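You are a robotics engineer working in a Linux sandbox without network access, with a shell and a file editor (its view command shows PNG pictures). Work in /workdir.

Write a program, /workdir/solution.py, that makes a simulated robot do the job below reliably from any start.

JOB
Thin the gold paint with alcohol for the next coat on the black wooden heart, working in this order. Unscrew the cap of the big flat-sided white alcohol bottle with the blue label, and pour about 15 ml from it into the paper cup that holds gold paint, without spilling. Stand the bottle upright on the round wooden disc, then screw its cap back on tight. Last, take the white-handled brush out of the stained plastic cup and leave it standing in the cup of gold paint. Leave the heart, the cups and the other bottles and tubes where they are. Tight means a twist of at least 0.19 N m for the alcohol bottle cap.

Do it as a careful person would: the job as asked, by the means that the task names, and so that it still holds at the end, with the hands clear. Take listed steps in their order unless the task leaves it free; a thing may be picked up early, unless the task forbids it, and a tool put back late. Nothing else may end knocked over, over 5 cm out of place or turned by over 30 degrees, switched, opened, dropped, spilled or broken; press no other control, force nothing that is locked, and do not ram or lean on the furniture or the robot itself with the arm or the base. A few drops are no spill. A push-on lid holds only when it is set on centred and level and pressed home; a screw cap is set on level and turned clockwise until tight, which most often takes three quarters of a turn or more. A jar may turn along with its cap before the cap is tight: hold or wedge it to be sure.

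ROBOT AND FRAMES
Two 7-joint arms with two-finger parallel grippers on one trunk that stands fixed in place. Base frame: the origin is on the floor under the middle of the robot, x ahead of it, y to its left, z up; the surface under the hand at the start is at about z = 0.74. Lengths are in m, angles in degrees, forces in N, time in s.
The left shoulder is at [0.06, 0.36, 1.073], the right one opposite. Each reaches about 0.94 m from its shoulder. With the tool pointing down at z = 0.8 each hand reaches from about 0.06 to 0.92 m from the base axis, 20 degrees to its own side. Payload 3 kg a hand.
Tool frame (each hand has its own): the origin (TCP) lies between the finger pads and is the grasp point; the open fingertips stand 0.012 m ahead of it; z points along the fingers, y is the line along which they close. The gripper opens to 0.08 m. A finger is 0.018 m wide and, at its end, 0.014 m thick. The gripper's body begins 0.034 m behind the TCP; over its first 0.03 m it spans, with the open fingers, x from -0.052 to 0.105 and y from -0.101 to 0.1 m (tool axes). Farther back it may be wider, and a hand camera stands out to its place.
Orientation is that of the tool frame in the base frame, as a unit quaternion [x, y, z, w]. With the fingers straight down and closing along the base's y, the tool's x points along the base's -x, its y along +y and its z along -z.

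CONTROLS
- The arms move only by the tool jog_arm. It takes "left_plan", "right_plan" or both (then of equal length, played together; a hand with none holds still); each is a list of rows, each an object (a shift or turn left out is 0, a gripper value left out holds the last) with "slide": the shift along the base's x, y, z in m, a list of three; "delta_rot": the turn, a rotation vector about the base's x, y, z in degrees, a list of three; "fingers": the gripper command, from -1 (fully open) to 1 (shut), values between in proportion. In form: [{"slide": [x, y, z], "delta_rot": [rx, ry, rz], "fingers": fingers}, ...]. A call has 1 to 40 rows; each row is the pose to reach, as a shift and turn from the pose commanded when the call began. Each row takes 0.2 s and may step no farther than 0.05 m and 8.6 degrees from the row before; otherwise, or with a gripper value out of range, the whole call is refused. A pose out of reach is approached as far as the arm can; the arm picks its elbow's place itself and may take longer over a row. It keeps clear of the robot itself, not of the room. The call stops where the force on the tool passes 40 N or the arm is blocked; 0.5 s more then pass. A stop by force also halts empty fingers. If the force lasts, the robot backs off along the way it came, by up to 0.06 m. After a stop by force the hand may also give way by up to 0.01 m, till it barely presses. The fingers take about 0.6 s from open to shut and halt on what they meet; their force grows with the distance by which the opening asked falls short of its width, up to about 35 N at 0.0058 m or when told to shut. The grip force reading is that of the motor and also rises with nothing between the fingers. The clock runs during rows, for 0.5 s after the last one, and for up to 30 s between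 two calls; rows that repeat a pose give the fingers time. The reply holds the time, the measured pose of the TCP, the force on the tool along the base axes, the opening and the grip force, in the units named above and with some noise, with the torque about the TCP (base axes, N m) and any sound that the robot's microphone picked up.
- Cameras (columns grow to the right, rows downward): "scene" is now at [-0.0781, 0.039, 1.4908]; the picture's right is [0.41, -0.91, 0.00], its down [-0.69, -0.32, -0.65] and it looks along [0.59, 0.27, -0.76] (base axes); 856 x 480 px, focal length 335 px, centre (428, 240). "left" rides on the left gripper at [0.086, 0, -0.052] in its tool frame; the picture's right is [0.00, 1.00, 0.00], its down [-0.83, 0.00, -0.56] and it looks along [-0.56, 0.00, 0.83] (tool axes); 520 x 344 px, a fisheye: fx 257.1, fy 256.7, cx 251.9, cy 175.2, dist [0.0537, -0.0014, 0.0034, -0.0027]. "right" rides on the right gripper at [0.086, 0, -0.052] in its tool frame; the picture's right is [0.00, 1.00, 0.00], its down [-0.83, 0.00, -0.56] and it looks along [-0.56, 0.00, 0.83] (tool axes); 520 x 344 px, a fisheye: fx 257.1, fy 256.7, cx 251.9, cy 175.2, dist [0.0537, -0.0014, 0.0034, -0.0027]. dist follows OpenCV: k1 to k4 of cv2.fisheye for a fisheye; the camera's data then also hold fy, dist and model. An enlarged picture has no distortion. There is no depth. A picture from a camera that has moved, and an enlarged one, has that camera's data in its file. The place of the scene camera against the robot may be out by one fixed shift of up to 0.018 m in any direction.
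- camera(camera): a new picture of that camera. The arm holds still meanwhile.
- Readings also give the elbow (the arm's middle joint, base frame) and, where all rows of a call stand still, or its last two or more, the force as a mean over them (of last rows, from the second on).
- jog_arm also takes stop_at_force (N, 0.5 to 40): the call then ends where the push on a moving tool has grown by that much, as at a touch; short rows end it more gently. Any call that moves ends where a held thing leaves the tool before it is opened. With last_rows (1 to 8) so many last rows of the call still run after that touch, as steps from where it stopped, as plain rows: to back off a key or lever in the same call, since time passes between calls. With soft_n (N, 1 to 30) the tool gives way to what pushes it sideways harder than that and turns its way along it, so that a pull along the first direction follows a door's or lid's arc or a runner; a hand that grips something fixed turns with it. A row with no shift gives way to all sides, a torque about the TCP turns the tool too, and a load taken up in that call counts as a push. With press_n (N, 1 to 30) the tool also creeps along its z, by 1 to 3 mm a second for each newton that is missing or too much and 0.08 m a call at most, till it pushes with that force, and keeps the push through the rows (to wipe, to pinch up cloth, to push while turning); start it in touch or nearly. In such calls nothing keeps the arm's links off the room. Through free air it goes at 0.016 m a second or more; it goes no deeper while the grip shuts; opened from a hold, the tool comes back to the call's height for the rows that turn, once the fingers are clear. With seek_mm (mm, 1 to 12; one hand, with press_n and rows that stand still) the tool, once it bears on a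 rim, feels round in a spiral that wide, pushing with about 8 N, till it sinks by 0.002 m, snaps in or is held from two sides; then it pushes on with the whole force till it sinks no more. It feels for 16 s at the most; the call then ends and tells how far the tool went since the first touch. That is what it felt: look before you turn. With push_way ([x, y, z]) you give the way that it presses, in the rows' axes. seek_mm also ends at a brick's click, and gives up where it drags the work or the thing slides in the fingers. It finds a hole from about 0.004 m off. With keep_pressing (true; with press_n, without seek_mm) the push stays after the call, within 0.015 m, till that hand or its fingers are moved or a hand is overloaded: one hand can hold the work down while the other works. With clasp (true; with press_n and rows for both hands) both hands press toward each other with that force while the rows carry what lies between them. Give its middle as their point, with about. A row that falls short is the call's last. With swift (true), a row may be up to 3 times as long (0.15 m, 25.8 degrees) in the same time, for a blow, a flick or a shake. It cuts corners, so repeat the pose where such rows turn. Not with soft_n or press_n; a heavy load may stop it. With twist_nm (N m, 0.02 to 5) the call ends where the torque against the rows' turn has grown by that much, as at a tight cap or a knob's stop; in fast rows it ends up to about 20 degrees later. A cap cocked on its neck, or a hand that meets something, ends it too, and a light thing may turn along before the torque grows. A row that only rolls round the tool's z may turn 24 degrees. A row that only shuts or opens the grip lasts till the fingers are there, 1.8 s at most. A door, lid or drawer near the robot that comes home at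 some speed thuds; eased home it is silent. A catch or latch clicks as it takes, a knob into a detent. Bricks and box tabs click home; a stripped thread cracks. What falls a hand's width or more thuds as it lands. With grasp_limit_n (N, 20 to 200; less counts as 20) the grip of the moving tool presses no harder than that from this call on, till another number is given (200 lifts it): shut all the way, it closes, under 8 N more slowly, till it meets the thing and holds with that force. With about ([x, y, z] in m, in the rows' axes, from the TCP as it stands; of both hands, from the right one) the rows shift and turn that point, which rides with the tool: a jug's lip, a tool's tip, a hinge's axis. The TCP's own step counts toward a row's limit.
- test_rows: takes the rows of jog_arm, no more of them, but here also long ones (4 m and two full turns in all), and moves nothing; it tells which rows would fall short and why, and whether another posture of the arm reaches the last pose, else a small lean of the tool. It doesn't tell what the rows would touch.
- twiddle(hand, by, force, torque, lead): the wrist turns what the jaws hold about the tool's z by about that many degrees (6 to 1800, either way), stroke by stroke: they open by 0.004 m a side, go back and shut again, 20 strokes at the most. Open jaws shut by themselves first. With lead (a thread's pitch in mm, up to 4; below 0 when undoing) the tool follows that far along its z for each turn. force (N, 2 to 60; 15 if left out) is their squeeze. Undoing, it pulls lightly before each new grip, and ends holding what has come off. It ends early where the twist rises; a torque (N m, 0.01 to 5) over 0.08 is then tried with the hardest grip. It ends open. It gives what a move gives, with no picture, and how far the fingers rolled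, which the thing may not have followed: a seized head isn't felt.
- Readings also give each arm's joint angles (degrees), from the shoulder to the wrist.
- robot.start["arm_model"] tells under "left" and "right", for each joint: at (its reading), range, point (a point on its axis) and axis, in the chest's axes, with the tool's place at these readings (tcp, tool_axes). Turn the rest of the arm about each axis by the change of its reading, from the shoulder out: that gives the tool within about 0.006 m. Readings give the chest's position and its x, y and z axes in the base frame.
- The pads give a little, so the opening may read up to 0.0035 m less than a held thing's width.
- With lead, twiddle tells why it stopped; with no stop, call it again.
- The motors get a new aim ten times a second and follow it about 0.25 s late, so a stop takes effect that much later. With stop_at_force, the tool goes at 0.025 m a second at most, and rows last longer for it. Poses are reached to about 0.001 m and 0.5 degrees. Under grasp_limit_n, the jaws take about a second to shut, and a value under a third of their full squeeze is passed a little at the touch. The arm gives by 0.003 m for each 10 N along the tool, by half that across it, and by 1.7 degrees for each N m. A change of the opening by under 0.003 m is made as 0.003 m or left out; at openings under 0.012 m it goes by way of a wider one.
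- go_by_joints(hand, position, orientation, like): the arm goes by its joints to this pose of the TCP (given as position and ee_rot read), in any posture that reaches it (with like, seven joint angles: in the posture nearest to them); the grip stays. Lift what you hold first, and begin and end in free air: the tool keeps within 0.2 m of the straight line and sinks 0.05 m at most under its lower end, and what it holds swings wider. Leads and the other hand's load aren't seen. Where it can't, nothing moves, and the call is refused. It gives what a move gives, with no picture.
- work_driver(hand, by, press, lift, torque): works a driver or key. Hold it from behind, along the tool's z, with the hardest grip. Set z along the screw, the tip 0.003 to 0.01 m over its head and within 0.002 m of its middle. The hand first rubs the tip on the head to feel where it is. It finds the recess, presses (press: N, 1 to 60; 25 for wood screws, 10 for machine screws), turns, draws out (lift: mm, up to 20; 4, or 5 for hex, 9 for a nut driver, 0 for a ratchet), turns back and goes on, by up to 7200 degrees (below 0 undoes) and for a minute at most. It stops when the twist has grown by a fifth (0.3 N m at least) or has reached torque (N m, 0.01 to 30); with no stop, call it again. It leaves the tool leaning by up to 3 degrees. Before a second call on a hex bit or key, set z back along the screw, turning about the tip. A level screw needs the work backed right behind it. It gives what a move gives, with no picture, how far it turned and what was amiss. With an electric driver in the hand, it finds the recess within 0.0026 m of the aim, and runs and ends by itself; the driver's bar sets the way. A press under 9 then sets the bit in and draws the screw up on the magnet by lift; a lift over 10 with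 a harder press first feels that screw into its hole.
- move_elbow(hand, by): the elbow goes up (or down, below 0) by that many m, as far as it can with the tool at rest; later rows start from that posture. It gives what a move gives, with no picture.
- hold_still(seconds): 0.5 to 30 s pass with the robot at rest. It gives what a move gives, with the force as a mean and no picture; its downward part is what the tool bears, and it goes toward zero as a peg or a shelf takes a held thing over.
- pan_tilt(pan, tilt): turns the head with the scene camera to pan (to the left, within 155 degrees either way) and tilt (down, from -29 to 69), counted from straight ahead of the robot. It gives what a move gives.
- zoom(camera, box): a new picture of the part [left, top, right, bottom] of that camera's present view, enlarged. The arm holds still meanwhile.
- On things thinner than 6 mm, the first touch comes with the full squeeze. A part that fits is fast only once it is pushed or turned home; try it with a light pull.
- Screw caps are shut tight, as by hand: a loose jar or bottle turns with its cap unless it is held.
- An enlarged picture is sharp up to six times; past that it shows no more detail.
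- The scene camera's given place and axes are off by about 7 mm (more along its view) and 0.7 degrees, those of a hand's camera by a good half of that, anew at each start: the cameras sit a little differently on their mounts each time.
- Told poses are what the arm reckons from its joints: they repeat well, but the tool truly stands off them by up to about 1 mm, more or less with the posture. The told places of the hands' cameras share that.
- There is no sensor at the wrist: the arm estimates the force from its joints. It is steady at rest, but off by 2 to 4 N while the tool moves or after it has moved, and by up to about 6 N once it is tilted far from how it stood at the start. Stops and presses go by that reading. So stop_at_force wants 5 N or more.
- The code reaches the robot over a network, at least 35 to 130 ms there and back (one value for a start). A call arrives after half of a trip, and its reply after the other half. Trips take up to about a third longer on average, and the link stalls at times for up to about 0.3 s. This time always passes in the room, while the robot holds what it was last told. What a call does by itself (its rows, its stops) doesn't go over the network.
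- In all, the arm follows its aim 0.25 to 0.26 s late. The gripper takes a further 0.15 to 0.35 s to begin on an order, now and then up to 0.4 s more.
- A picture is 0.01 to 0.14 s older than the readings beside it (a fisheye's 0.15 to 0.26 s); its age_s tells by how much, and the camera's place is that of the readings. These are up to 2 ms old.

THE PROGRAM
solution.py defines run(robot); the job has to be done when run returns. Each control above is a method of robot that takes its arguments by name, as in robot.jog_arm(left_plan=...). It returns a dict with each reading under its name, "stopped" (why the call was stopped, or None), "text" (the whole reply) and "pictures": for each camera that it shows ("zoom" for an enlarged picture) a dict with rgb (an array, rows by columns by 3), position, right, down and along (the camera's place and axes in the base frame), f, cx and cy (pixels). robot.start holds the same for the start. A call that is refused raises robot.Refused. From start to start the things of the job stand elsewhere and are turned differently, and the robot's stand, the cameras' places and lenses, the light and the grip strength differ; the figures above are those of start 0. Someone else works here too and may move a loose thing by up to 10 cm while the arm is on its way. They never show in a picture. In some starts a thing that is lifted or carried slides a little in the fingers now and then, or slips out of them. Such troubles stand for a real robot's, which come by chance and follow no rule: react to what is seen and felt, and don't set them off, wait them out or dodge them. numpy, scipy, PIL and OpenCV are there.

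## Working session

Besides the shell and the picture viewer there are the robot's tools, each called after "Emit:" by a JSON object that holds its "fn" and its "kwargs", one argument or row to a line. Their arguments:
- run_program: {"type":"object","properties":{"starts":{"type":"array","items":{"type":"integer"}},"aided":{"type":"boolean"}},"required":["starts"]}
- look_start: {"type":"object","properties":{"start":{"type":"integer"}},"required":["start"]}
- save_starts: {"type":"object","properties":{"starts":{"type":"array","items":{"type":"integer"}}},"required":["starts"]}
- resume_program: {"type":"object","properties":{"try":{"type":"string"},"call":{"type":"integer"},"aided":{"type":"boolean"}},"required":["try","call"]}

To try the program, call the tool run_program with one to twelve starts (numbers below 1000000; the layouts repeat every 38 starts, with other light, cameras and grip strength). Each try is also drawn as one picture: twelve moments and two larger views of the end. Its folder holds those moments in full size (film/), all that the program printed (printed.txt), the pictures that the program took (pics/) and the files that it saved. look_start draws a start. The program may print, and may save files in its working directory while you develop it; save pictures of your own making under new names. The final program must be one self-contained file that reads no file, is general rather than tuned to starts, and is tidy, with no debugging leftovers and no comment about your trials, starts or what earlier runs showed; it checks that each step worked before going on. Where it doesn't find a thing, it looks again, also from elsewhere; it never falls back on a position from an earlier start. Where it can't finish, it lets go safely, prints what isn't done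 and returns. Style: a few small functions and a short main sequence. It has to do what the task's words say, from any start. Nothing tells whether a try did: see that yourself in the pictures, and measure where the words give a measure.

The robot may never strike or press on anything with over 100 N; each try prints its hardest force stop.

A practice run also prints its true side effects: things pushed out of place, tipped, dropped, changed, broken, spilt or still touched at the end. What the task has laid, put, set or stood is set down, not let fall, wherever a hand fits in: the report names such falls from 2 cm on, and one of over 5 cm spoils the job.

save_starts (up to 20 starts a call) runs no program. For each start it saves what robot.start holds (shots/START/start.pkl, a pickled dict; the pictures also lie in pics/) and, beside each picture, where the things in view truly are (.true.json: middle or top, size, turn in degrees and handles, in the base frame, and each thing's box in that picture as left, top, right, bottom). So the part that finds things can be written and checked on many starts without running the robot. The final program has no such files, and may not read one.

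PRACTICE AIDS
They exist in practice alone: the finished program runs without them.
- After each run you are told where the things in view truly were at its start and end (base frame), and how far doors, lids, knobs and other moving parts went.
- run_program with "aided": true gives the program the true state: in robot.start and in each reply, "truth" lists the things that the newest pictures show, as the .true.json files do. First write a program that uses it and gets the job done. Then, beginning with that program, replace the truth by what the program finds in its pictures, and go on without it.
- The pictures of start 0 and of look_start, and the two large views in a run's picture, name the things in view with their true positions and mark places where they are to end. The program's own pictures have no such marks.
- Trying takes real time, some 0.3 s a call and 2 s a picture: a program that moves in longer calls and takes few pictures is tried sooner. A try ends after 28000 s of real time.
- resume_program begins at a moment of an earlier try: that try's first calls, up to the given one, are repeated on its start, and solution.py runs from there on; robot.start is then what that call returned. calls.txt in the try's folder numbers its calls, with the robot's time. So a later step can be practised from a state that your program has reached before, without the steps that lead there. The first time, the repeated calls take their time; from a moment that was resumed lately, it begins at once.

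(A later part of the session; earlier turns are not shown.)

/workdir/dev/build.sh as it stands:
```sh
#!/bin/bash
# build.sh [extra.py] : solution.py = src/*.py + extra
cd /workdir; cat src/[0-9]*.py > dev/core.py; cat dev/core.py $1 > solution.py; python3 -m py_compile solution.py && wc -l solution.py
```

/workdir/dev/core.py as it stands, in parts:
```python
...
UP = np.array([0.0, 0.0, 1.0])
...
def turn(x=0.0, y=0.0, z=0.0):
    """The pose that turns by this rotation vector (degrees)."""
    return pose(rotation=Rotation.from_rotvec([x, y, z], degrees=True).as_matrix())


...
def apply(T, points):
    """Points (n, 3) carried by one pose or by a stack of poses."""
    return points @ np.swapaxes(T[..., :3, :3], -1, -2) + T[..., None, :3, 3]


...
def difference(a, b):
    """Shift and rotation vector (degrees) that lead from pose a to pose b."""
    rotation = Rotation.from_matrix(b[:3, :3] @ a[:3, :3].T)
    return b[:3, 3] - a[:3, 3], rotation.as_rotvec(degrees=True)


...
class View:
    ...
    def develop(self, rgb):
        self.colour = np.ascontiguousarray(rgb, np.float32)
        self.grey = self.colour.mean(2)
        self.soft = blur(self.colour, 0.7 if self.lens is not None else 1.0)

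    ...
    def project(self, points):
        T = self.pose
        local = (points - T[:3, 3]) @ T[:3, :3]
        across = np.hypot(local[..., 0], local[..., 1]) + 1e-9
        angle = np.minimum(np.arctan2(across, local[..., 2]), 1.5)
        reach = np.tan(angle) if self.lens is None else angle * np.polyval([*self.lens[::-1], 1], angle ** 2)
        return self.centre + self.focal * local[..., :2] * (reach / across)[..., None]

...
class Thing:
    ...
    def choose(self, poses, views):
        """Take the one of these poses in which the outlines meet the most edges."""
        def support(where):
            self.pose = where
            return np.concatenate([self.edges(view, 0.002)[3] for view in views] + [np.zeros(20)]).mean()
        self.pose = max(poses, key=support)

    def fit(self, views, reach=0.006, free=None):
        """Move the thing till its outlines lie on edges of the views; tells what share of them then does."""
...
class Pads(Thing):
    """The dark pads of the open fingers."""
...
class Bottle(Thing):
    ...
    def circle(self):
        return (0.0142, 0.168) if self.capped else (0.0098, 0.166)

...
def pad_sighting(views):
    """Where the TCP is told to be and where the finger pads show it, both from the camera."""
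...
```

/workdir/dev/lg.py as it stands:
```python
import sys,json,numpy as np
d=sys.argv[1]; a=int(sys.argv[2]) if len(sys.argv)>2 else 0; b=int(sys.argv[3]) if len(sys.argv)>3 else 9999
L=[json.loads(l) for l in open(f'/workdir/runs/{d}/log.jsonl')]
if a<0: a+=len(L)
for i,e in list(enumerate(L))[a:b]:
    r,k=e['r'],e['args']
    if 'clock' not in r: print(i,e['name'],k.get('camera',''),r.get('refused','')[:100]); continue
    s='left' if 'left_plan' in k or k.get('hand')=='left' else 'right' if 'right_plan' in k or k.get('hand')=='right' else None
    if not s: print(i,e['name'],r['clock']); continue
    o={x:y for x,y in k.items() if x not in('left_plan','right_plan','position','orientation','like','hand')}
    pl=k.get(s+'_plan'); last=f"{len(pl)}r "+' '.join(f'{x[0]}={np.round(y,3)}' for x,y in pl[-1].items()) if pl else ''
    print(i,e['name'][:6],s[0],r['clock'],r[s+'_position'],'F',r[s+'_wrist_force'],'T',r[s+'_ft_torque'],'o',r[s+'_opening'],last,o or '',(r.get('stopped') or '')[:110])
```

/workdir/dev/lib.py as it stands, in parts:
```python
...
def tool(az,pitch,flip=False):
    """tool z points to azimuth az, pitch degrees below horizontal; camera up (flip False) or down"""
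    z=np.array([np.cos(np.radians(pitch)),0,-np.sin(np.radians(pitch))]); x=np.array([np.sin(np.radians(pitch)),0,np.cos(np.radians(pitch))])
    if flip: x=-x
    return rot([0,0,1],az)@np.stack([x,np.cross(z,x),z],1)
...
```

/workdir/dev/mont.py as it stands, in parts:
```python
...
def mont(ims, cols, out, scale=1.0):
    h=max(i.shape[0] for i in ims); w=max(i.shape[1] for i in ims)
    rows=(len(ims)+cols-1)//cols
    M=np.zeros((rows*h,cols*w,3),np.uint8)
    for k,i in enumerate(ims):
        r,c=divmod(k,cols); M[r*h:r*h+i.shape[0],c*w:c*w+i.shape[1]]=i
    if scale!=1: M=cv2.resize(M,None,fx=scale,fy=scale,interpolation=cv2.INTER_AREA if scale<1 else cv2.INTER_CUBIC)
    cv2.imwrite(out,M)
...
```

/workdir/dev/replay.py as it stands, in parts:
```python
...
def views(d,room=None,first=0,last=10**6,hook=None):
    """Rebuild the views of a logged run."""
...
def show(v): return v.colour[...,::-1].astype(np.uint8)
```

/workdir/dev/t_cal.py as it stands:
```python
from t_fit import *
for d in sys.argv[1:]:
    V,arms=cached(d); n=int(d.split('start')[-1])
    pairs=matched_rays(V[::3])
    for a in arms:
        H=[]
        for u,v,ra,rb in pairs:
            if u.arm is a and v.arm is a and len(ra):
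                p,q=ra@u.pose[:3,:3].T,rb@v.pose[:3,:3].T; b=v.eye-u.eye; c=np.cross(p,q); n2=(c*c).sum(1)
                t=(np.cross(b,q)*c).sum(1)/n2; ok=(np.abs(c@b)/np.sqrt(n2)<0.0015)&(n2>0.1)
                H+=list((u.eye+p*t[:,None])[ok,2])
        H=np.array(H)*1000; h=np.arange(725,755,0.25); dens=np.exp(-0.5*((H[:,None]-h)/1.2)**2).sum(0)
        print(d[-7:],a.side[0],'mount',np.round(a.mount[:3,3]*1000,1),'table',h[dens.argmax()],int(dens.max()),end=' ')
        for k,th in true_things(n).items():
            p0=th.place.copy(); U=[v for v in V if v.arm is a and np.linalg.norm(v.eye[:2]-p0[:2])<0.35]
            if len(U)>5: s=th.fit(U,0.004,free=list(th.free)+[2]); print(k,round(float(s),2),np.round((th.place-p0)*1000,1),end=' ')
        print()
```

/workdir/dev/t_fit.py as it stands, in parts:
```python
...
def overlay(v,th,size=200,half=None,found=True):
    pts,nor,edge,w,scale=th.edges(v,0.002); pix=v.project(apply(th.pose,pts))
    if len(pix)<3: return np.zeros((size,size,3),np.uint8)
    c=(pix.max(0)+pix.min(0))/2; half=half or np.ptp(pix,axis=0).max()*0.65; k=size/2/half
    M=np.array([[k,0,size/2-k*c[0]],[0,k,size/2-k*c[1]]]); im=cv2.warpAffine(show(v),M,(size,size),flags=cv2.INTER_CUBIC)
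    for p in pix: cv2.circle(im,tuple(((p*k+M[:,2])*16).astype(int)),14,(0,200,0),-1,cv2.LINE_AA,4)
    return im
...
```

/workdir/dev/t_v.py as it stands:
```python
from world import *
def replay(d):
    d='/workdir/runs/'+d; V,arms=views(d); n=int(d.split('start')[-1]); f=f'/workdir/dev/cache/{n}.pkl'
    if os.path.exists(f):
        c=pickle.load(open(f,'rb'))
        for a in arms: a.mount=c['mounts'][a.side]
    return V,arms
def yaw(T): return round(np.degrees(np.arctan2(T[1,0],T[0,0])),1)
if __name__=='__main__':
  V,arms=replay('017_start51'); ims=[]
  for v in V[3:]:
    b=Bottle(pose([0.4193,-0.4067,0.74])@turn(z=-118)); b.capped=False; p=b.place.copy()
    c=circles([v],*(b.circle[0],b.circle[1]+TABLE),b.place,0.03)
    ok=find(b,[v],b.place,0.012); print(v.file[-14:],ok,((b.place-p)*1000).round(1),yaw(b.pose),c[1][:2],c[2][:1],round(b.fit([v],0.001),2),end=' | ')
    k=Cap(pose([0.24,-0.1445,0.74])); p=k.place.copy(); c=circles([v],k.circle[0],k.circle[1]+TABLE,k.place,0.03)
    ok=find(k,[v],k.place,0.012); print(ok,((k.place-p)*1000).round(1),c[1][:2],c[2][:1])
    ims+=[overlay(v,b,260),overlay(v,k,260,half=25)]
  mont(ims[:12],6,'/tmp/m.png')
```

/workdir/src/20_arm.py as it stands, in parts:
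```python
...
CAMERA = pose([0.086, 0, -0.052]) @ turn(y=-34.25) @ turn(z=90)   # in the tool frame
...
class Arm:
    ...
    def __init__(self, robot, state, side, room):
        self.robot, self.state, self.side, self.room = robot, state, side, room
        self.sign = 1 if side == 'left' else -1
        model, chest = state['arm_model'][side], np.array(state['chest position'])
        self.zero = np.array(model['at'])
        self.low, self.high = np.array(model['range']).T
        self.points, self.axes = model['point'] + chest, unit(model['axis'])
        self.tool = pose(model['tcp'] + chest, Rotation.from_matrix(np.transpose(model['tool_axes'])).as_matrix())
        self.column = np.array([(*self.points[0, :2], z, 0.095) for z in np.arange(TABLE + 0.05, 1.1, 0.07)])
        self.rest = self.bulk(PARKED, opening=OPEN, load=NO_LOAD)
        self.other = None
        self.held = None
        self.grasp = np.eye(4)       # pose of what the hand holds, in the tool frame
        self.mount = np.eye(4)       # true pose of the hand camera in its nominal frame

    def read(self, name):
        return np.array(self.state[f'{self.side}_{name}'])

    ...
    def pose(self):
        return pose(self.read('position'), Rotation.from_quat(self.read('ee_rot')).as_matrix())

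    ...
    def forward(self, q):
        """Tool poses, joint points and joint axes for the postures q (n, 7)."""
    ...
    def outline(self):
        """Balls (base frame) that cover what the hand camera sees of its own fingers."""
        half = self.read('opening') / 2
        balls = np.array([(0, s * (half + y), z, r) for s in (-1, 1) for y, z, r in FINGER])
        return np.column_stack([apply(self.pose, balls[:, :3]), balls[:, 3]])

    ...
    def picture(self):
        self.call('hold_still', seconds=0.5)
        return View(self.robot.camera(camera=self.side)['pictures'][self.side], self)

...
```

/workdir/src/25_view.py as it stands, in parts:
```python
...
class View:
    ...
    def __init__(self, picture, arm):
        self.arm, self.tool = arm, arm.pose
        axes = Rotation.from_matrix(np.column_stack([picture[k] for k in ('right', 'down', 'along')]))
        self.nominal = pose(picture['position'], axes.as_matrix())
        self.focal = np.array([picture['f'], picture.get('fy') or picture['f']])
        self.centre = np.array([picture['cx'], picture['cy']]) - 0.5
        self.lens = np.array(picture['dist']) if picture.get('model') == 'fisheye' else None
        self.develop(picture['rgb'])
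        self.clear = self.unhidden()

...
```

```bash
cd /workdir; python3 dev/lg.py 019_start43 -22 | cut -c1-200; cat > /tmp/a.py <<'E'
from t_v import *
import json
for run in ('019_start51','019_start43','019_start55'):
    L=[json.loads(l) for l in open(f'/workdir/runs/{run}/log.jsonl')]
    for e in L:
        r=e['r']
        if e['name']=='hold_still':
            for s in('left','right'):
                if 0.045<r[s+'_opening']<0.053 and r[s+'_grip_force']>10:
                    T=Rotation.from_quat(r[s+'_ee_rot']).as_matrix(); t=[t for t in r['truth'] if t['name']=='alcohol bottle']
                    if t: print(run,r['clock'],s,r[s+'_opening'],r[s+'_grip_force'],'tool yaw',np.degrees(np.arctan2(T[1,2],T[0,2])).round(1),t[0]['yaw'],t[0]['tilt'],'offset',(np.array(t[0]['centre'])-r[s+'_position'])@turn(z=np.degrees(np.arctan2(T[1,2],T[0,2])))[:3,:3])
L=[json.loads(l) for l in open(f'/workdir/runs/019_start43/log.jsonl')]
for e in L[-9:]: print(e['args'].get('position'),np.round(e['args'].get('like',0)))
print([e['r']['right_joint angles'] for e in L if 'clock' in e['r']][-1],[e['r']['left_joint angles'] for e in L if 'clock' in e['r']][-1])
E
/tmp/py /tmp/a.py
```

```text
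158 go_by_ l 314.8 [0.4585, 0.442, 1.2771] F [-0.5, -0.3, 0.2] T [0.04, 0.11, 0.24] o 0.0796   
159 go_by_ l 316.0 [0.3931, 0.5321, 1.2543] F [-0.6, 0.0, -0.8] T [-0.04, -0.04, -0.03] o 0.0796   
160 go_by_ l 317.2 [0.3258, 0.5829, 1.2218] F [-0.3, 0.1, -0.3] T [-0.09, -0.04, 0.07] o 0.0796   
161 jog_ar r 321.9 [0.3723, -0.0967, 0.8971] F [-1.0, 0.6, -1.4] T [0.12, 0.23, -0.12] o 0.0496 1r f=-0.25  
162 go_by_ r 323.8 [0.359, -0.1285, 0.8748] F [-0.4, 1.5, -0.8] T [-0.03, 0.21, 0.02] o 0.0496   
163 go_by_ r 325.5 [0.3288, -0.1528, 0.8425] F [-0.1, -0.2, -1.6] T [0.11, -0.04, 0.0] o 0.0496   
164 go_by_ r 326.9 [0.316, -0.1667, 0.821] F [-0.2, 0.3, -0.5] T [0.08, -0.04, -0.04] o 0.0496   
165 go_by_joints  it found no way there; nothing moved
166 go_by_ r 328.1 [0.3268, -0.1649, 0.8248] F [-1.2, 1.3, -1.5] T [-0.08, -0.18, -0.06] o 0.0496   
167 go_by_joints  it found no way there; nothing moved
168 go_by_joints  it found no way there; nothing moved
169 go_by_joints  it found no way there; nothing moved
170 go_by_joints  it found no way there; nothing moved
171 go_by_ r 330.0 [0.3414, -0.1647, 0.8335] F [0.2, 1.2, -0.5] T [0.0, -0.04, 0.0] o 0.0496   
172 go_by_joints  it found no way there; nothing moved
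173 go_by_ r 331.2 [0.4282, -0.2095, 0.8332] F [-1.9, 1.5, 0.1] T [-0.29, -0.23, 0.0] o 0.0496   
174 go_by_ r 332.2 [0.4421, -0.223, 0.8306] F [-1.9, 1.4, -1.0] T [-0.08, -0.25, 0.04] o 0.0496   
175 go_by_ r 333.2 [0.406, -0.2042, 0.8242] F [0.3, 0.7, 0.9] T [0.13, -0.03, 0.04] o 0.0496   
176 go_by_joints  it found no way there; nothing moved
177 go_by_ r 336.2 [0.4096, -0.2204, 0.8254] F [-1.4, 1.1, 0.6] T [-0.08, -0.2, 0.0] o 0.0496   
178 go_by_ r 338.9 [0.3523, -0.1898, 0.8188] F [-0.6, -0.7, -0.7] T [0.17, -0.07, 0.1] o 0.0496   
179 go_by_joints  it found no way there; nothing moved
019_start51 110.5 right 0.0505 42.3 tool yaw 101.5 -78.0 0 offset [ 0.0237  0.0001 -0.0012]
019_start51 308.3 left 0.0505 42.2 tool yaw -85.1 -80.0 0 offset [ 0.0231 -0.0004 -0.0011]
019_start51 321.3 left 0.0508 41.7 tool yaw -90.4 -85.0 1 offset [ 0.0233 -0.0001 -0.0009]
019_start51 322.7 left 0.0508 41.5 tool yaw -90.4 -85.0 1 offset [ 0.0232 -0.0002 -0.0009]
019_start51 390.3 left 0.0505 42.3 tool yaw -83.2 -85.0 0 offset [ 0.0225 -0.001  -0.0009]
019_start51 391.7 left 0.0505 42.1 tool yaw -83.2 -85.0 0 offset [ 0.0225 -0.001  -0.0009]
019_start43 102.8 right 0.0504 35.3 tool yaw 99.9 -80.0 0 offset [ 0.0224 -0.0001 -0.0011]
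019_start43 276.9 left 0.0504 35.2 tool yaw -81.8 -79.0 0 offset [ 0.024   0.0002 -0.0011]
019_start43 296.2 left 0.0504 35.3 tool yaw -135.1 -134.0 4 offset [ 0.0239 -0.0001 -0.0036]
019_start43 297.6 left 0.0504 34.6 tool yaw -135.1 -134.0 4 offset [ 0.0239 -0.0001 -0.0036]
019_start55 105.8 right 0.0504 41.2 tool yaw 119.6 120.0 0 offset [ 0.0261  0.0007 -0.0016]
019_start55 273.6 right 0.0507 40.8 tool yaw 129.0 122.0 1 offset [ 0.0251 -0.0015 -0.0197]
[0.3418926232978227, -0.1649067881560815, 0.8334047217246854] [-68.  58.  84. 160. -87.  58.  17.]
[0.31200000000000044, -0.1739999999999995, 0.8135000000000003] [-69.  59.  80. 163. -89.  58.  46.]
[0.4279471413095002, -0.20975273809078987, 0.8336114007974633] [-70.  57.  82. 152. -90.  60.  28.]
[0.44213445645137733, -0.22310804530176043, 0.8307987969645991] [-71.  58.  81. 151. -91.  61.  37.]
[0.40655037675062233, -0.20467388446426707, 0.8244221645071184] [-70.  59.  81. 154. -91.  60.  47.]
[0.3120000000000006, -0.17399999999999907, 0.8135000000000001] [-69.  59.  80. 163. -89.  57.  61.]
[0.40929261763762054, -0.2206223729116782, 0.8256019631726779] [-74.  56.  81. 156. -93.  56. -46.]
[0.3526433345192669, -0.1898623138911479, 0.8185829220038507] [ -70.   54.   81.  160.  -89.   53. -128.]
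[0.3120000000000006, -0.17399999999999943, 0.8134999999999999] [ -67.   52.   80.  163.  -86.   51. -164.]
[-70.0, 51.2, 80.6, 160.1, -88.0, 50.7, -128.6] [-38.4, -38.0, -1.1, 132.0, -0.8, 86.0, -39.4]
```

```bash
cd /workdir; cat > /tmp/a.py <<'E'
from t_v import *
ims=[]
for run,ks in (('019_start55',(-4,-2)),('019_start51',None),('019_start43',None)):
    V,arms=replay(run)
    for k in range(len(V)-1):
        if V[k].lens is None or V[k+1].lens is not None: continue
        W=V[k:k+2]; t=[t for t in W[1].state['truth'] if t['name']=='alcohol bottle']
        o=W[0].arm.other.side
        if not t or not(W[0].state[o+'_grip_force']>10 and W[0].state[o+'_opening']>0.04): continue
        t=t[0]; b=Bottle(pose(t['centre']-0.083*UP)@turn(z=t['yaw'])); b.capped=abs(t['foot_top_z'][0]-0.74)<0.002 and W[0].state['clock']<150; p=b.pose.copy()
        im=overlay(W[1],b,380)
        b.choose([p @ pose(UP * -depth) for depth in np.arange(-0.003, 0.04, 0.003)], W); d0=(b.place-p[:3,3])[2]
        s=b.fit(W,0.004,free=(0,1,2,4)); print(run,W[0].file[-13:],W[0].state['clock'],'dist',np.linalg.norm(W[0].eye-b.top).round(2),round(d0,3),round(s,2),((b.pose-p)@[0,0,0.166,1]*1000).round(1),difference(p,b.pose)[1].round(1))
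        ims.append(im)
mont(ims,4,'/tmp/m.png')
E
/tmp/py /tmp/a.py
```

```text
019_start55 /056_left.png 105.8 dist 0.16 0.003 0.61 [ 2.8 -1.6 -0.2  0. ] [ 0.3  0.2 -0. ]
019_start55 /165_left.png 273.6 dist 0.24 0.003 0.5 [ 4.1 -3.9 -1.   0. ] [1.5 0.9 0. ]
019_start51 /058_left.png 110.5 dist 0.16 0.003 0.48 [ 4.3 -2.  -4.8  0. ] [ 0.  0. -0.]
019_start51 175_right.png 308.3 dist 0.23 0.0 0.72 [ 1.   3.4 -2.   0. ] [-0.4 -0.1 -0. ]
019_start51 184_right.png 321.3 dist 0.2 0.0 0.43 [ 3.4 -3.7 -1.5  0. ] [ 1.5  0.1 -0. ]
019_start51 187_right.png 322.7 dist 0.21 0.0 0.57 [-3.9  0.1  0.7  0. ] [0.9 0.1 0. ]
019_start51 237_right.png 390.3 dist 0.16 -0.003 0.54 [-0.1  0.6 -5.   0. ] [-0.3 -0.   0. ]
019_start51 240_right.png 391.7 dist 0.16 0.0 0.64 [ 0.1  0.3 -4.7  0. ] [-0.2 -0.  -0. ]
019_start43 /050_left.png 102.8 dist 0.15 -0.003 0.65 [ 0.1 -1.8 -5.5  0. ] [ 0.4  0.1 -0. ]
019_start43 161_right.png 276.9 dist 0.24 0.0 0.77 [ 1.2  4.5 -3.5  0. ] [-0.9 -0.2 -0. ]
019_start43 175_right.png 296.2 dist 0.22 -0.003 0.75 [-12.8   5.9 -12.8   0. ] [ 3.1 -3.   0. ]
019_start43 178_right.png 297.6 dist 0.21 -0.003 0.74 [-5.5 -3.  -4.2  0. ] [ 3.  -2.9  0. ]
```

View /tmp/m.png

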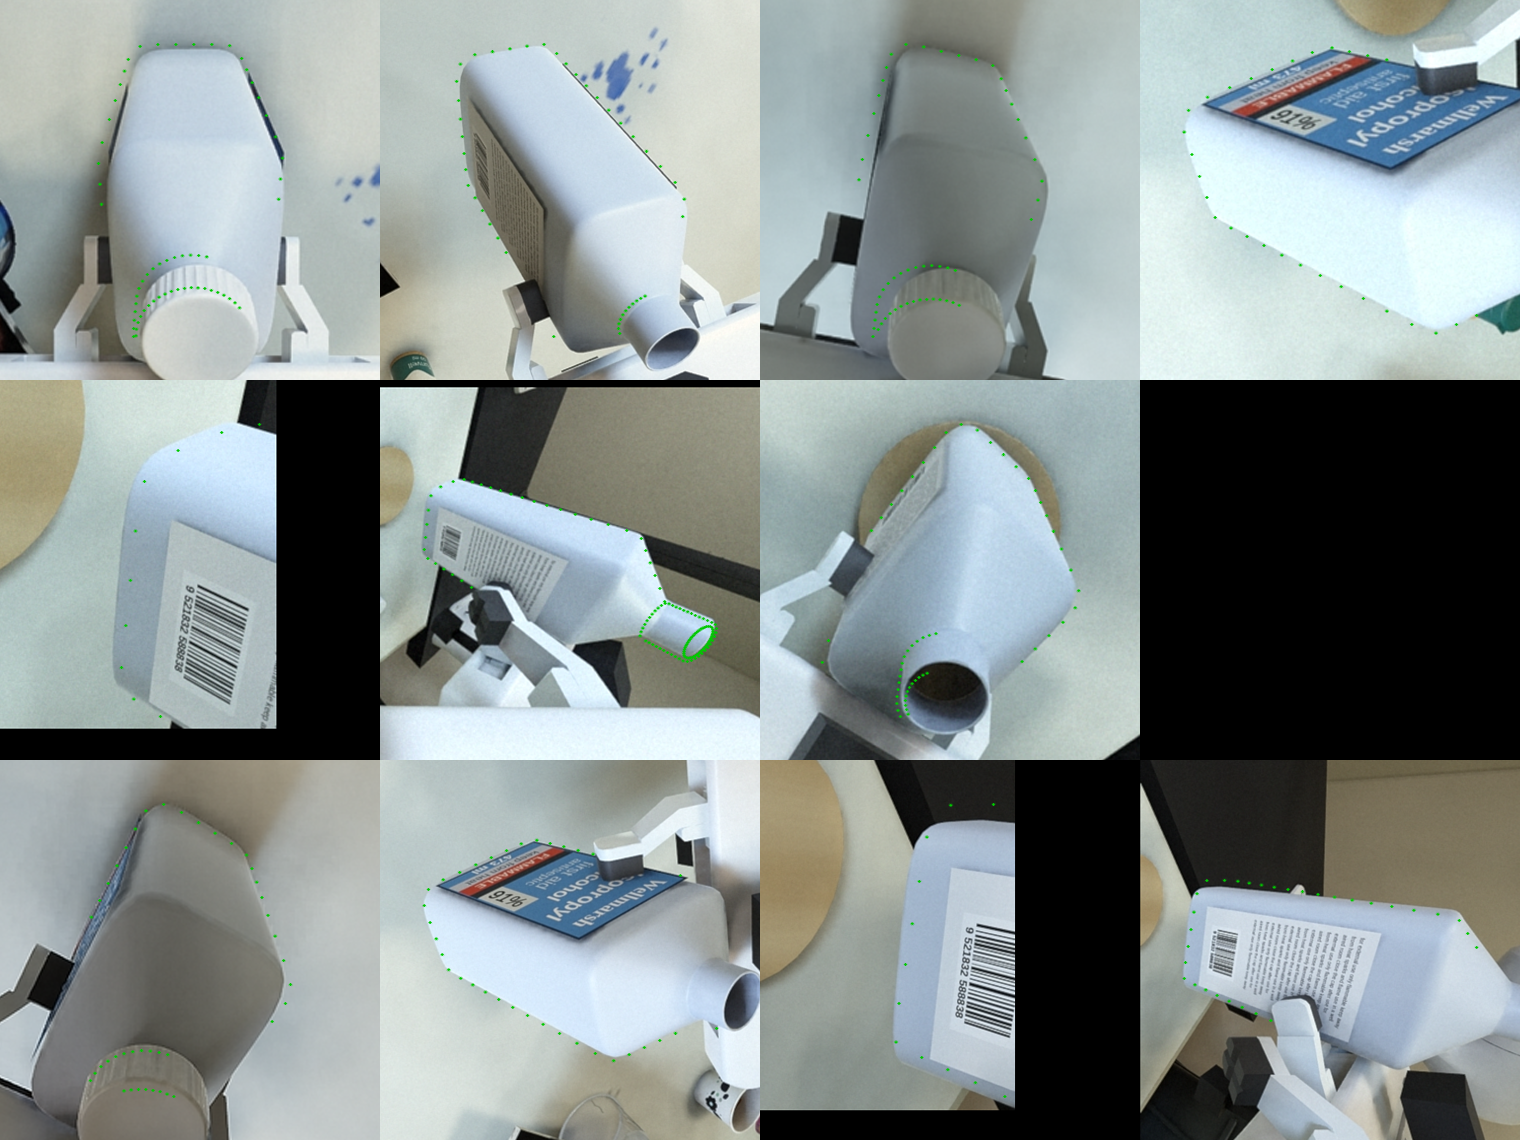

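```bash
cd /workdir; cat > /tmp/a.py <<'E'
from t_v import *
ims=[]
for n in (51,55,43,69,47,38):
    V,arms=views(f'/workdir/runs/012_start{n}',last=47)
    for a in arms:
        W=[v for v in V[::3] if v.arm is a]
        view = copy.copy(W[0]); view.develop(np.percentile([v.colour for v in W], 75, axis=0)); view.clear = np.ones_like(view.clear)
        told,seen=pad_sighting(W); print(n,a.side,((told-seen)*1000).round(1),W[0].state[a.side+'_opening'])
        pads=Pads(pose(view.pose[:3]@[*seen,1],view.tool[:3,:3])); pts,_=pads.outline(view); pix=view.project(apply(pads.pose,pts))
        im=cv2.resize(show(view),None,fx=4,fy=4,interpolation=cv2.INTER_CUBIC)
        for p in pix: cv2.circle(im,tuple(((p+0.5)*4*16-8).astype(int)),16,(0,200,0),-1,cv2.LINE_AA,4)
        ims.append(np.hstack([im[820:1120,400:700],im[820:1120,1330:1630]]))
mont(ims,3,'/tmp/m.png')
E
/tmp/py /tmp/a.py
```

```text
51 left [ 1.8 -0.4 -3.6] 0.08
51 right [-0.4  3.5 -4.3] 0.08
55 left [-3.8 -0.1 -6.3] 0.08
55 right [-0.4 -2.1 -9.1] 0.08
43 left [ 5.6 -4.9  7.5] 0.08
43 right [  5.8   1.2 -10.3] 0.08
69 left [-0.5  0.3  0.1] 0.08
69 right [1.8 1.4 2.1] 0.08
47 left [-0.8  0.6 13.3] 0.0799
47 right [-1.2 -1.7 -3.1] 0.0799
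38 left [-3.8  1.  -1.7] 0.08
38 right [ 0.5 -0.1  3.2] 0.08
```

View /tmp/m.png

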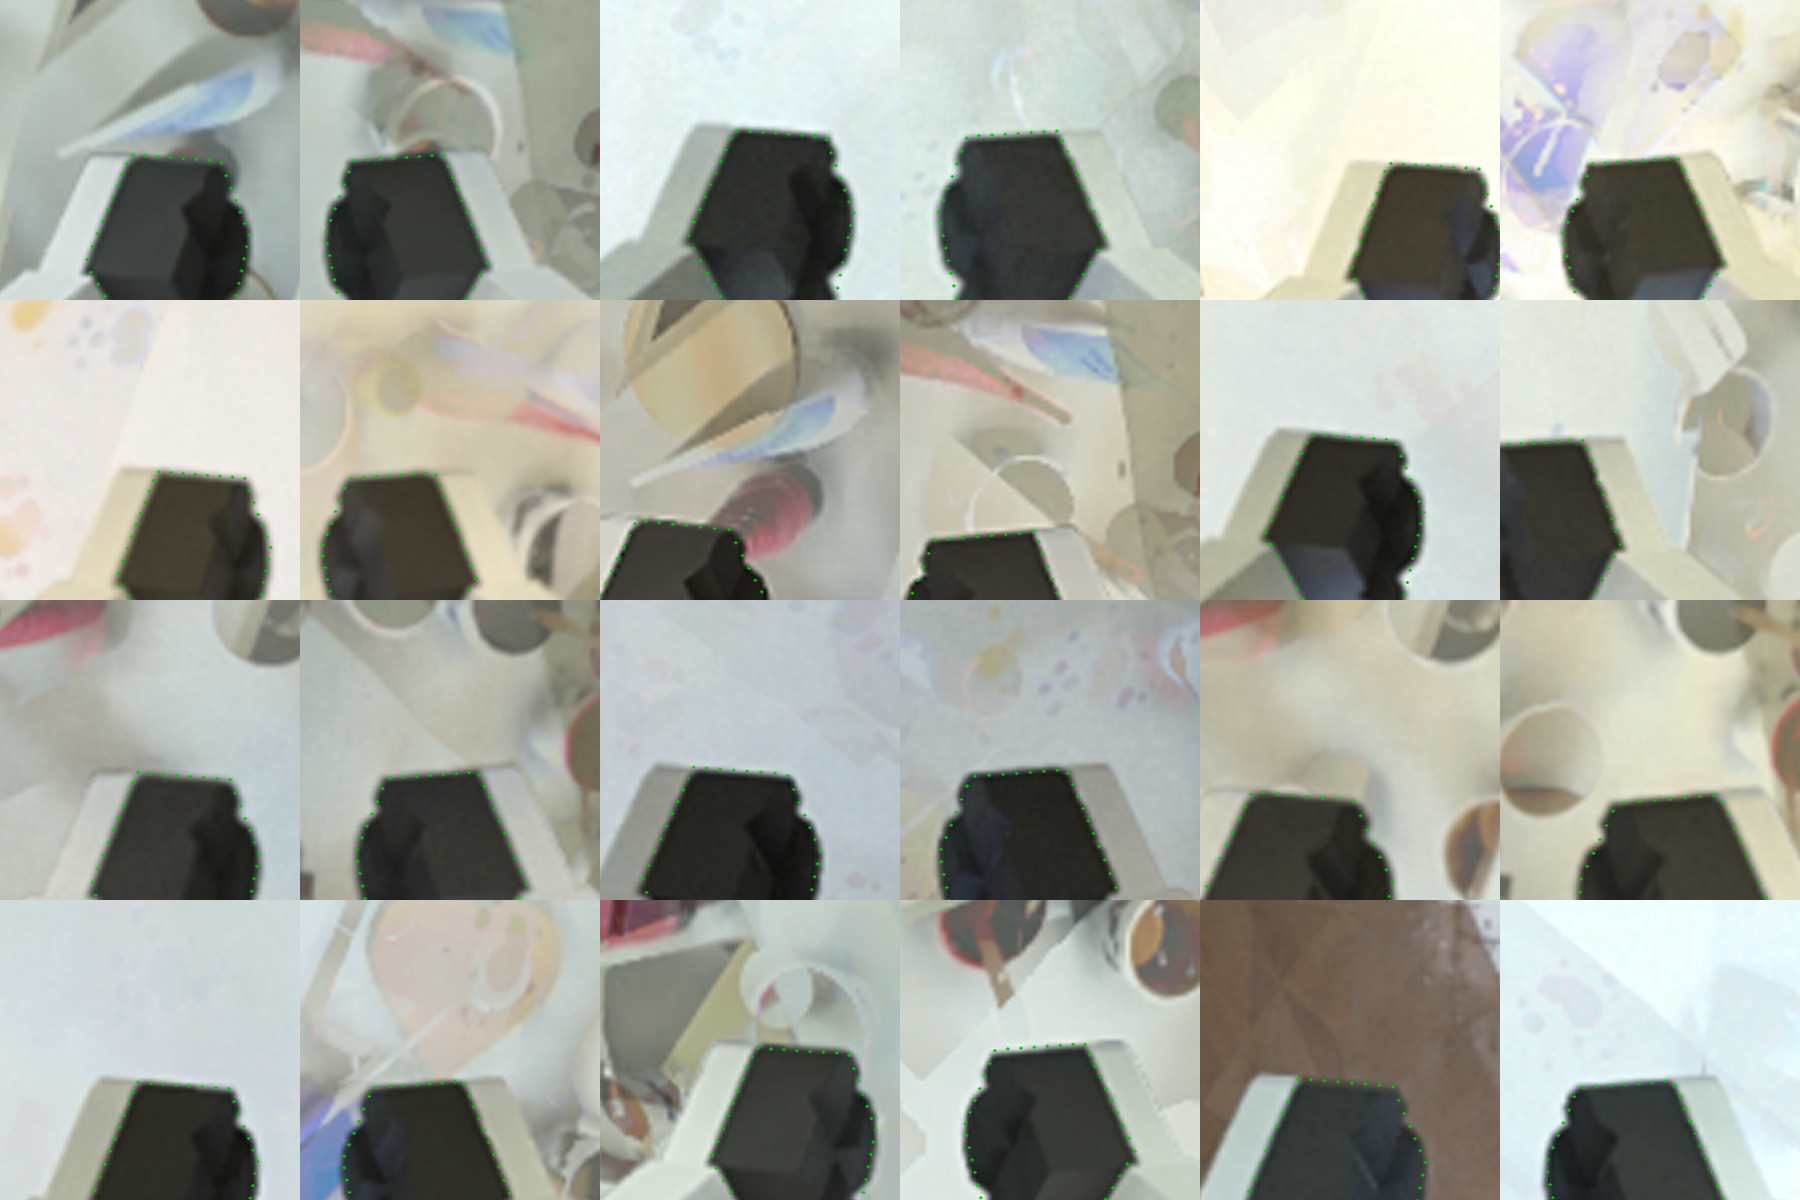

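```bash
cd /workdir; cat > /tmp/a.py <<'E'
from t_v import *
import json
for run in ('019_start51','019_start55','019_start43'):
    V,arms=replay(run)
    for v in V:
        if v.lens is None: continue
        d=np.linalg.inv(v.tool)@v.nominal; t=[t for t in v.state['truth'] if t['name']=='alcohol bottle']
        print(run[-2:],v.file[-13:],(d[:3,3]*1000).round(1),difference(CAMERA,d)[1].round(2),'fk',((v.arm.forward(np.array(v.state[v.arm.side+'_joint angles']))[0][0]-v.tool)[:3,3]*1000).round(1),v.state['chest position'],v.state[v.arm.side+'_joint angles'])
E
/tmp/py /tmp/a.py
```

```text
51 /013_left.png [ 87.5   0.8 -50.7] [ 0.06  0.06 -0.03] fk [ 0.3 -0.  -0.3] [-0.0, -0.0002, 1.0729] [-1.9, 73.4, 51.6, 45.9, -101.8, 50.3, -105.7]
51 /053_left.png [ 85.4   1.2 -51.8] [-0.11  0.    0.  ] fk [-0.1 -0.3 -0.4] [-0.0, -0.0002, 1.0729] [59.8, 38.0, 2.3, 76.9, -1.5, 65.3, -2.8]
51 /058_left.png [ 85.4   1.3 -51.9] [-0.04  0.09  0.  ] fk [-0.1 -0.2 -0.5] [-0.0, -0.0002, 1.0729] [59.8, 38.0, 2.3, 76.9, -1.5, 65.3, -2.8]
51 168_right.png [ 86.1  -0.9 -51.2] [-0.06  0.06 -0.02] fk [ 0.2 -0.1  0.3] [-0.0, -0.0002, 1.0729] [-28.1, -22.2, 0.2, 145.3, 33.9, 84.1, -39.3]
51 175_right.png [ 86.2  -0.9 -51.1] [-0.06  0.06 -0.02] fk [ 0.1 -0.2  0.3] [-0.0, -0.0002, 1.0729] [-28.1, -22.2, 0.2, 145.3, 33.9, 84.1, -39.3]
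51 184_right.png [ 86.5  -0.8 -50.7] [ 0.05  0.09 -0.04] fk [-0.2 -0.1 -0.1] [-0.0, -0.0002, 1.0729] [-6.8, 25.3, 29.5, 113.5, -0.3, 82.6, -69.3]
51 187_right.png [ 86.5  -0.8 -50.7] [ 0.05  0.09 -0.04] fk [-0.2 -0.1 -0.1] [-0.0, -0.0002, 1.0729] [-6.8, 25.3, 29.5, 113.5, -0.3, 82.6, -69.3]
51 207_right.png [ 86.6   0.2 -50.4] [ 0.03  0.03 -0.06] fk [ 0.1 -0.6 -0.4] [-0.0, -0.0002, 1.0729] [18.5, 25.8, 32.3, 133.3, -29.9, 27.9, -74.9]
51 232_right.png [ 86.6   0.2 -50.5] [ 0.11  0.02 -0.  ] fk [ 0.1 -0.2  0.2] [-0.0, -0.0002, 1.0729] [-68.4, 80.5, 110.5, 152.3, -67.4, 90.8, -49.2]
51 237_right.png [ 86.5   0.1 -50.5] [ 0.08  0.03 -0.  ] fk [ 0.1 -0.2  0.2] [-0.0, -0.0002, 1.0729] [-68.4, 80.5, 110.5, 152.3, -67.4, 90.8, -49.2]
51 240_right.png [ 86.5   0.1 -50.5] [ 0.09  0.03 -0.  ] fk [ 0.1 -0.2  0.2] [-0.0, -0.0002, 1.0729] [-68.4, 80.5, 110.5, 152.3, -67.4, 90.8, -49.2]
55 /013_left.png [ 86.5  -1.4 -51.7] [ 0.06  0.11 -0.05] fk [-0.   0.1  0. ] [0.0, -0.0001, 1.0731] [-68.8, -52.8, 117.5, 93.4, 100.8, 85.7, 63.3]
55 /050_left.png [ 84.7   0.2 -52.2] [-0.05  0.1  -0.09] fk [ 0.2  0.1 -0.1] [0.0, -0.0001, 1.0731] [24.2, 24.2, 3.9, 99.4, -1.9, 56.5, -31.2]
55 /056_left.png [ 84.7   0.2 -52.2] [-0.05  0.1  -0.09] fk [ 0.2  0.1 -0.1] [0.0, -0.0001, 1.0731] [24.2, 24.2, 3.9, 99.4, -1.9, 56.5, -31.2]
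55 /157_left.png [ 84.7   0.  -51.7] [-0.07  0.16 -0.21] fk [-0.1 -0.1 -0.1] [0.0, -0.0001, 1.0731] [-36.2, -22.6, 67.5, 135.8, 11.3, 29.5, -33.8]
55 /165_left.png [ 84.7   0.  -51.7] [-0.07  0.16 -0.2 ] fk [-0.2  0.  -0.1] [0.0, -0.0001, 1.0731] [-36.2, -22.6, 67.5, 135.8, 11.3, 29.5, -33.8]
43 /013_left.png [ 86.4  -1.1 -52. ] [-0.04  0.09  0.03] fk [0.3 0.6 0.1] [0.0, 0.0002, 1.073] [12.6, 58.6, -0.3, 57.7, -2.2, 23.6, -176.4]
43 /045_left.png [ 87.6   0.8 -51.8] [-0.05 -0.02  0.08] fk [-0.2 -0.1  0.3] [0.0, 0.0002, 1.073] [57.8, 43.4, 2.3, 67.7, -1.6, 69.0, 10.0]
43 /050_left.png [ 87.5   0.7 -51.8] [-0.05 -0.01  0.08] fk [-0.2 -0.1  0.4] [0.0, 0.0002, 1.073] [57.8, 43.4, 2.3, 67.7, -1.6, 69.0, 10.0]
43 154_right.png [ 85.8  -1.  -50.4] [ 0.04 -0.06  0.01] fk [0.2 0.5 0.3] [0.0, 0.0002, 1.073] [-27.3, -17.5, 0.1, 141.0, 34.3, 83.4, -39.2]
43 161_right.png [ 85.8  -1.  -50.4] [ 0.04 -0.06  0.02] fk [0.2 0.5 0.3] [0.0, 0.0002, 1.073] [-27.3, -17.5, 0.1, 141.0, 34.3, 83.4, -39.2]
43 175_right.png [ 86.2  -1.  -50.7] [ 0.02 -0.02  0.07] fk [-0.5 -0.3 -0.3] [0.0, 0.0002, 1.073] [-36.4, 19.8, 63.3, 138.0, 18.9, 61.2, -39.7]
43 178_right.png [ 86.2  -1.  -50.7] [ 0.01 -0.02  0.07] fk [-0.5 -0.3 -0.3] [0.0, 0.0002, 1.073] [-36.4, 19.8, 63.3, 138.0, 18.9, 61.2, -39.7]
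```

```bash
cd /workdir; python3 - <<'E'
p='src/25_view.py'; s=open(p).read()
s=s.replace("self.nominal = pose(picture['position'], axes.as_matrix())","self.nominal = pose((self.tool @ CAMERA)[:3, 3], axes.as_matrix())")
open(p,'w').write(s)
E
dev/build.sh; cd dev; rm ../runs/012_*/mount.pkl; (OMP_NUM_THREADS=1 /tmp/py t_cal.py ../runs/012_start{38,41,43,46,47,51} > /tmp/o1 2>&1 &  OMP_NUM_THREADS=1 /tmp/py t_cal.py ../runs/012_start{55,61,64,69,74,75} > /tmp/o2 2>&1; wait); cat /tmp/o1 /tmp/o2
```

```text
1302 solution.py
start38 l mount [-3.   1.2 -1.6] table 741.0 63 disc 0.85 [ 1.4 -0.6 -1.6] cup 0.96 [0.8 0.7 1.8] bottle 0.78 [0.9 0.9 2.2] 
start38 r mount [ 0.5 -0.1  3.6] table 739.75 22 disc 0.75 [ 0.9  1.8 -3.3] 
start41 l mount [-1.7 -2.9  4.1] table 740.5 217 
start41 r mount [-0.7 -1.7 -2.1] table 738.75 45 disc 0.81 [ 0.1  0.3 -0.3] cup 0.94 [0.9 0.5 0.8] bottle 0.68 [ 0.1 -0.1  0.6] 
start43 l mount [ 6.6 -3.8  7.1] table 738.5 20 disc 0.88 [-0.1 -1.5 -2.3] cup 0.96 [-0.1 -0.5  1.4] bottle 0.74 [-0.1 -0.4  0.1] 
start43 r mount [ 5.2  1.2 -8.9] table 739.75 79 disc 0.8 [-0.2 -1.2 -1.1] cup 0.98 [-0.4 -0.7  1. ] 
start46 l mount [-1.6  1.3  1.9] table 740.0 17 disc 0.85 [ 0.1 -0.2 -1.3] cup 0.99 [-0.2 -0.7  0.5] bottle 0.67 [-0.9  0.3  0.1] 
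start46 r mount [ 1.1 -0.7  2.3] table 739.75 29 disc 0.63 [-1.  -1.1 -0.6] cup 0.97 [-0.5 -0.7 -1.5] 
start47 l mount [ 0.6  0.2 13.3] table 740.25 12 disc 0.78 [ 0.1 -0.1 -4.7] cup 1.0 [0.  0.8 0.7] 
start47 r mount [-1.5 -1.9 -1.8] table 740.5 235 disc 0.67 [ 0.6 -1.7  1.3] cup 0.91 [ 0.4  0.5 -0.1] 
start51 l mount [ 0.7 -0.1 -3.6] table 738.5 14 cup 0.96 [ 1.3 -0.2  0.5] 
start51 r mount [-0.4  2.8 -2.7] table 740.0 132 disc 0.75 [ 0.4 -0.2 -1.7] 
start55 l mount [-4.6 -0.9 -6.5] table 739.5 146 
start55 r mount [-1.7 -2.3 -8. ] table 738.75 53 disc 0.71 [ 1.4  1.  -1.6] cup 0.95 [0.8 0.6 0.6] bottle 0.62 [-0.1 -0.1  0.5] 
start61 l mount [-1.4 -1.1  6.3] table 739.75 26 disc 0.85 [-0.   0.4 -0.4] cup 0.99 [ 0.  -0.8  1.1] bottle 0.79 [-0.  -0.  -0.2] 
start61 r mount [-0.8  1.6  6.2] table 740.25 209 bottle 0.62 [ 0.  -0.2 -0.1] 
start64 l mount [-0.1 -0.5  7.1] table 740.25 195 
start64 r mount [ 0.  -0.4 -2.4] table 737.5 50 disc 0.82 [ 0.9  0.3 -4.1] cup 0.98 [ 0.5 -0.7  0.3] bottle 0.7 [ 0.  -1.  -0.8] 
start69 l mount [-1.3 -0.8 -0. ] table 739.0 7 disc 0.74 [-0.7 -0.8 -1.1] cup 0.99 [ 0.1 -1.1 -1.1] bottle 0.63 [-0.4 -0.3 -0.1] 
start69 r mount [1.6 0.8 3.3] table 740.0 208 
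start74 l mount [-3.4 -0.8 -1.1] table 740.0 199 
start74 r mount [ 3.5  1.2 -2.7] table 737.75 23 disc 0.76 [ 0.3  0.3 -2.7] cup 0.98 [ 0.   0.2 -0.5] bottle 0.62 [-0.7  0.  -0.3] 
start75 l mount [-2.2 -0.1  2. ] table 740.5 151 
start75 r mount [-2.4  0.2 -3.9] table 738.0 120 disc 0.8 [ 0.7  0.9 -1. ] cup 0.92 [0.8 0.8 0.3] bottle 0.71 [ 0.3  0.6 -0.4] 
```

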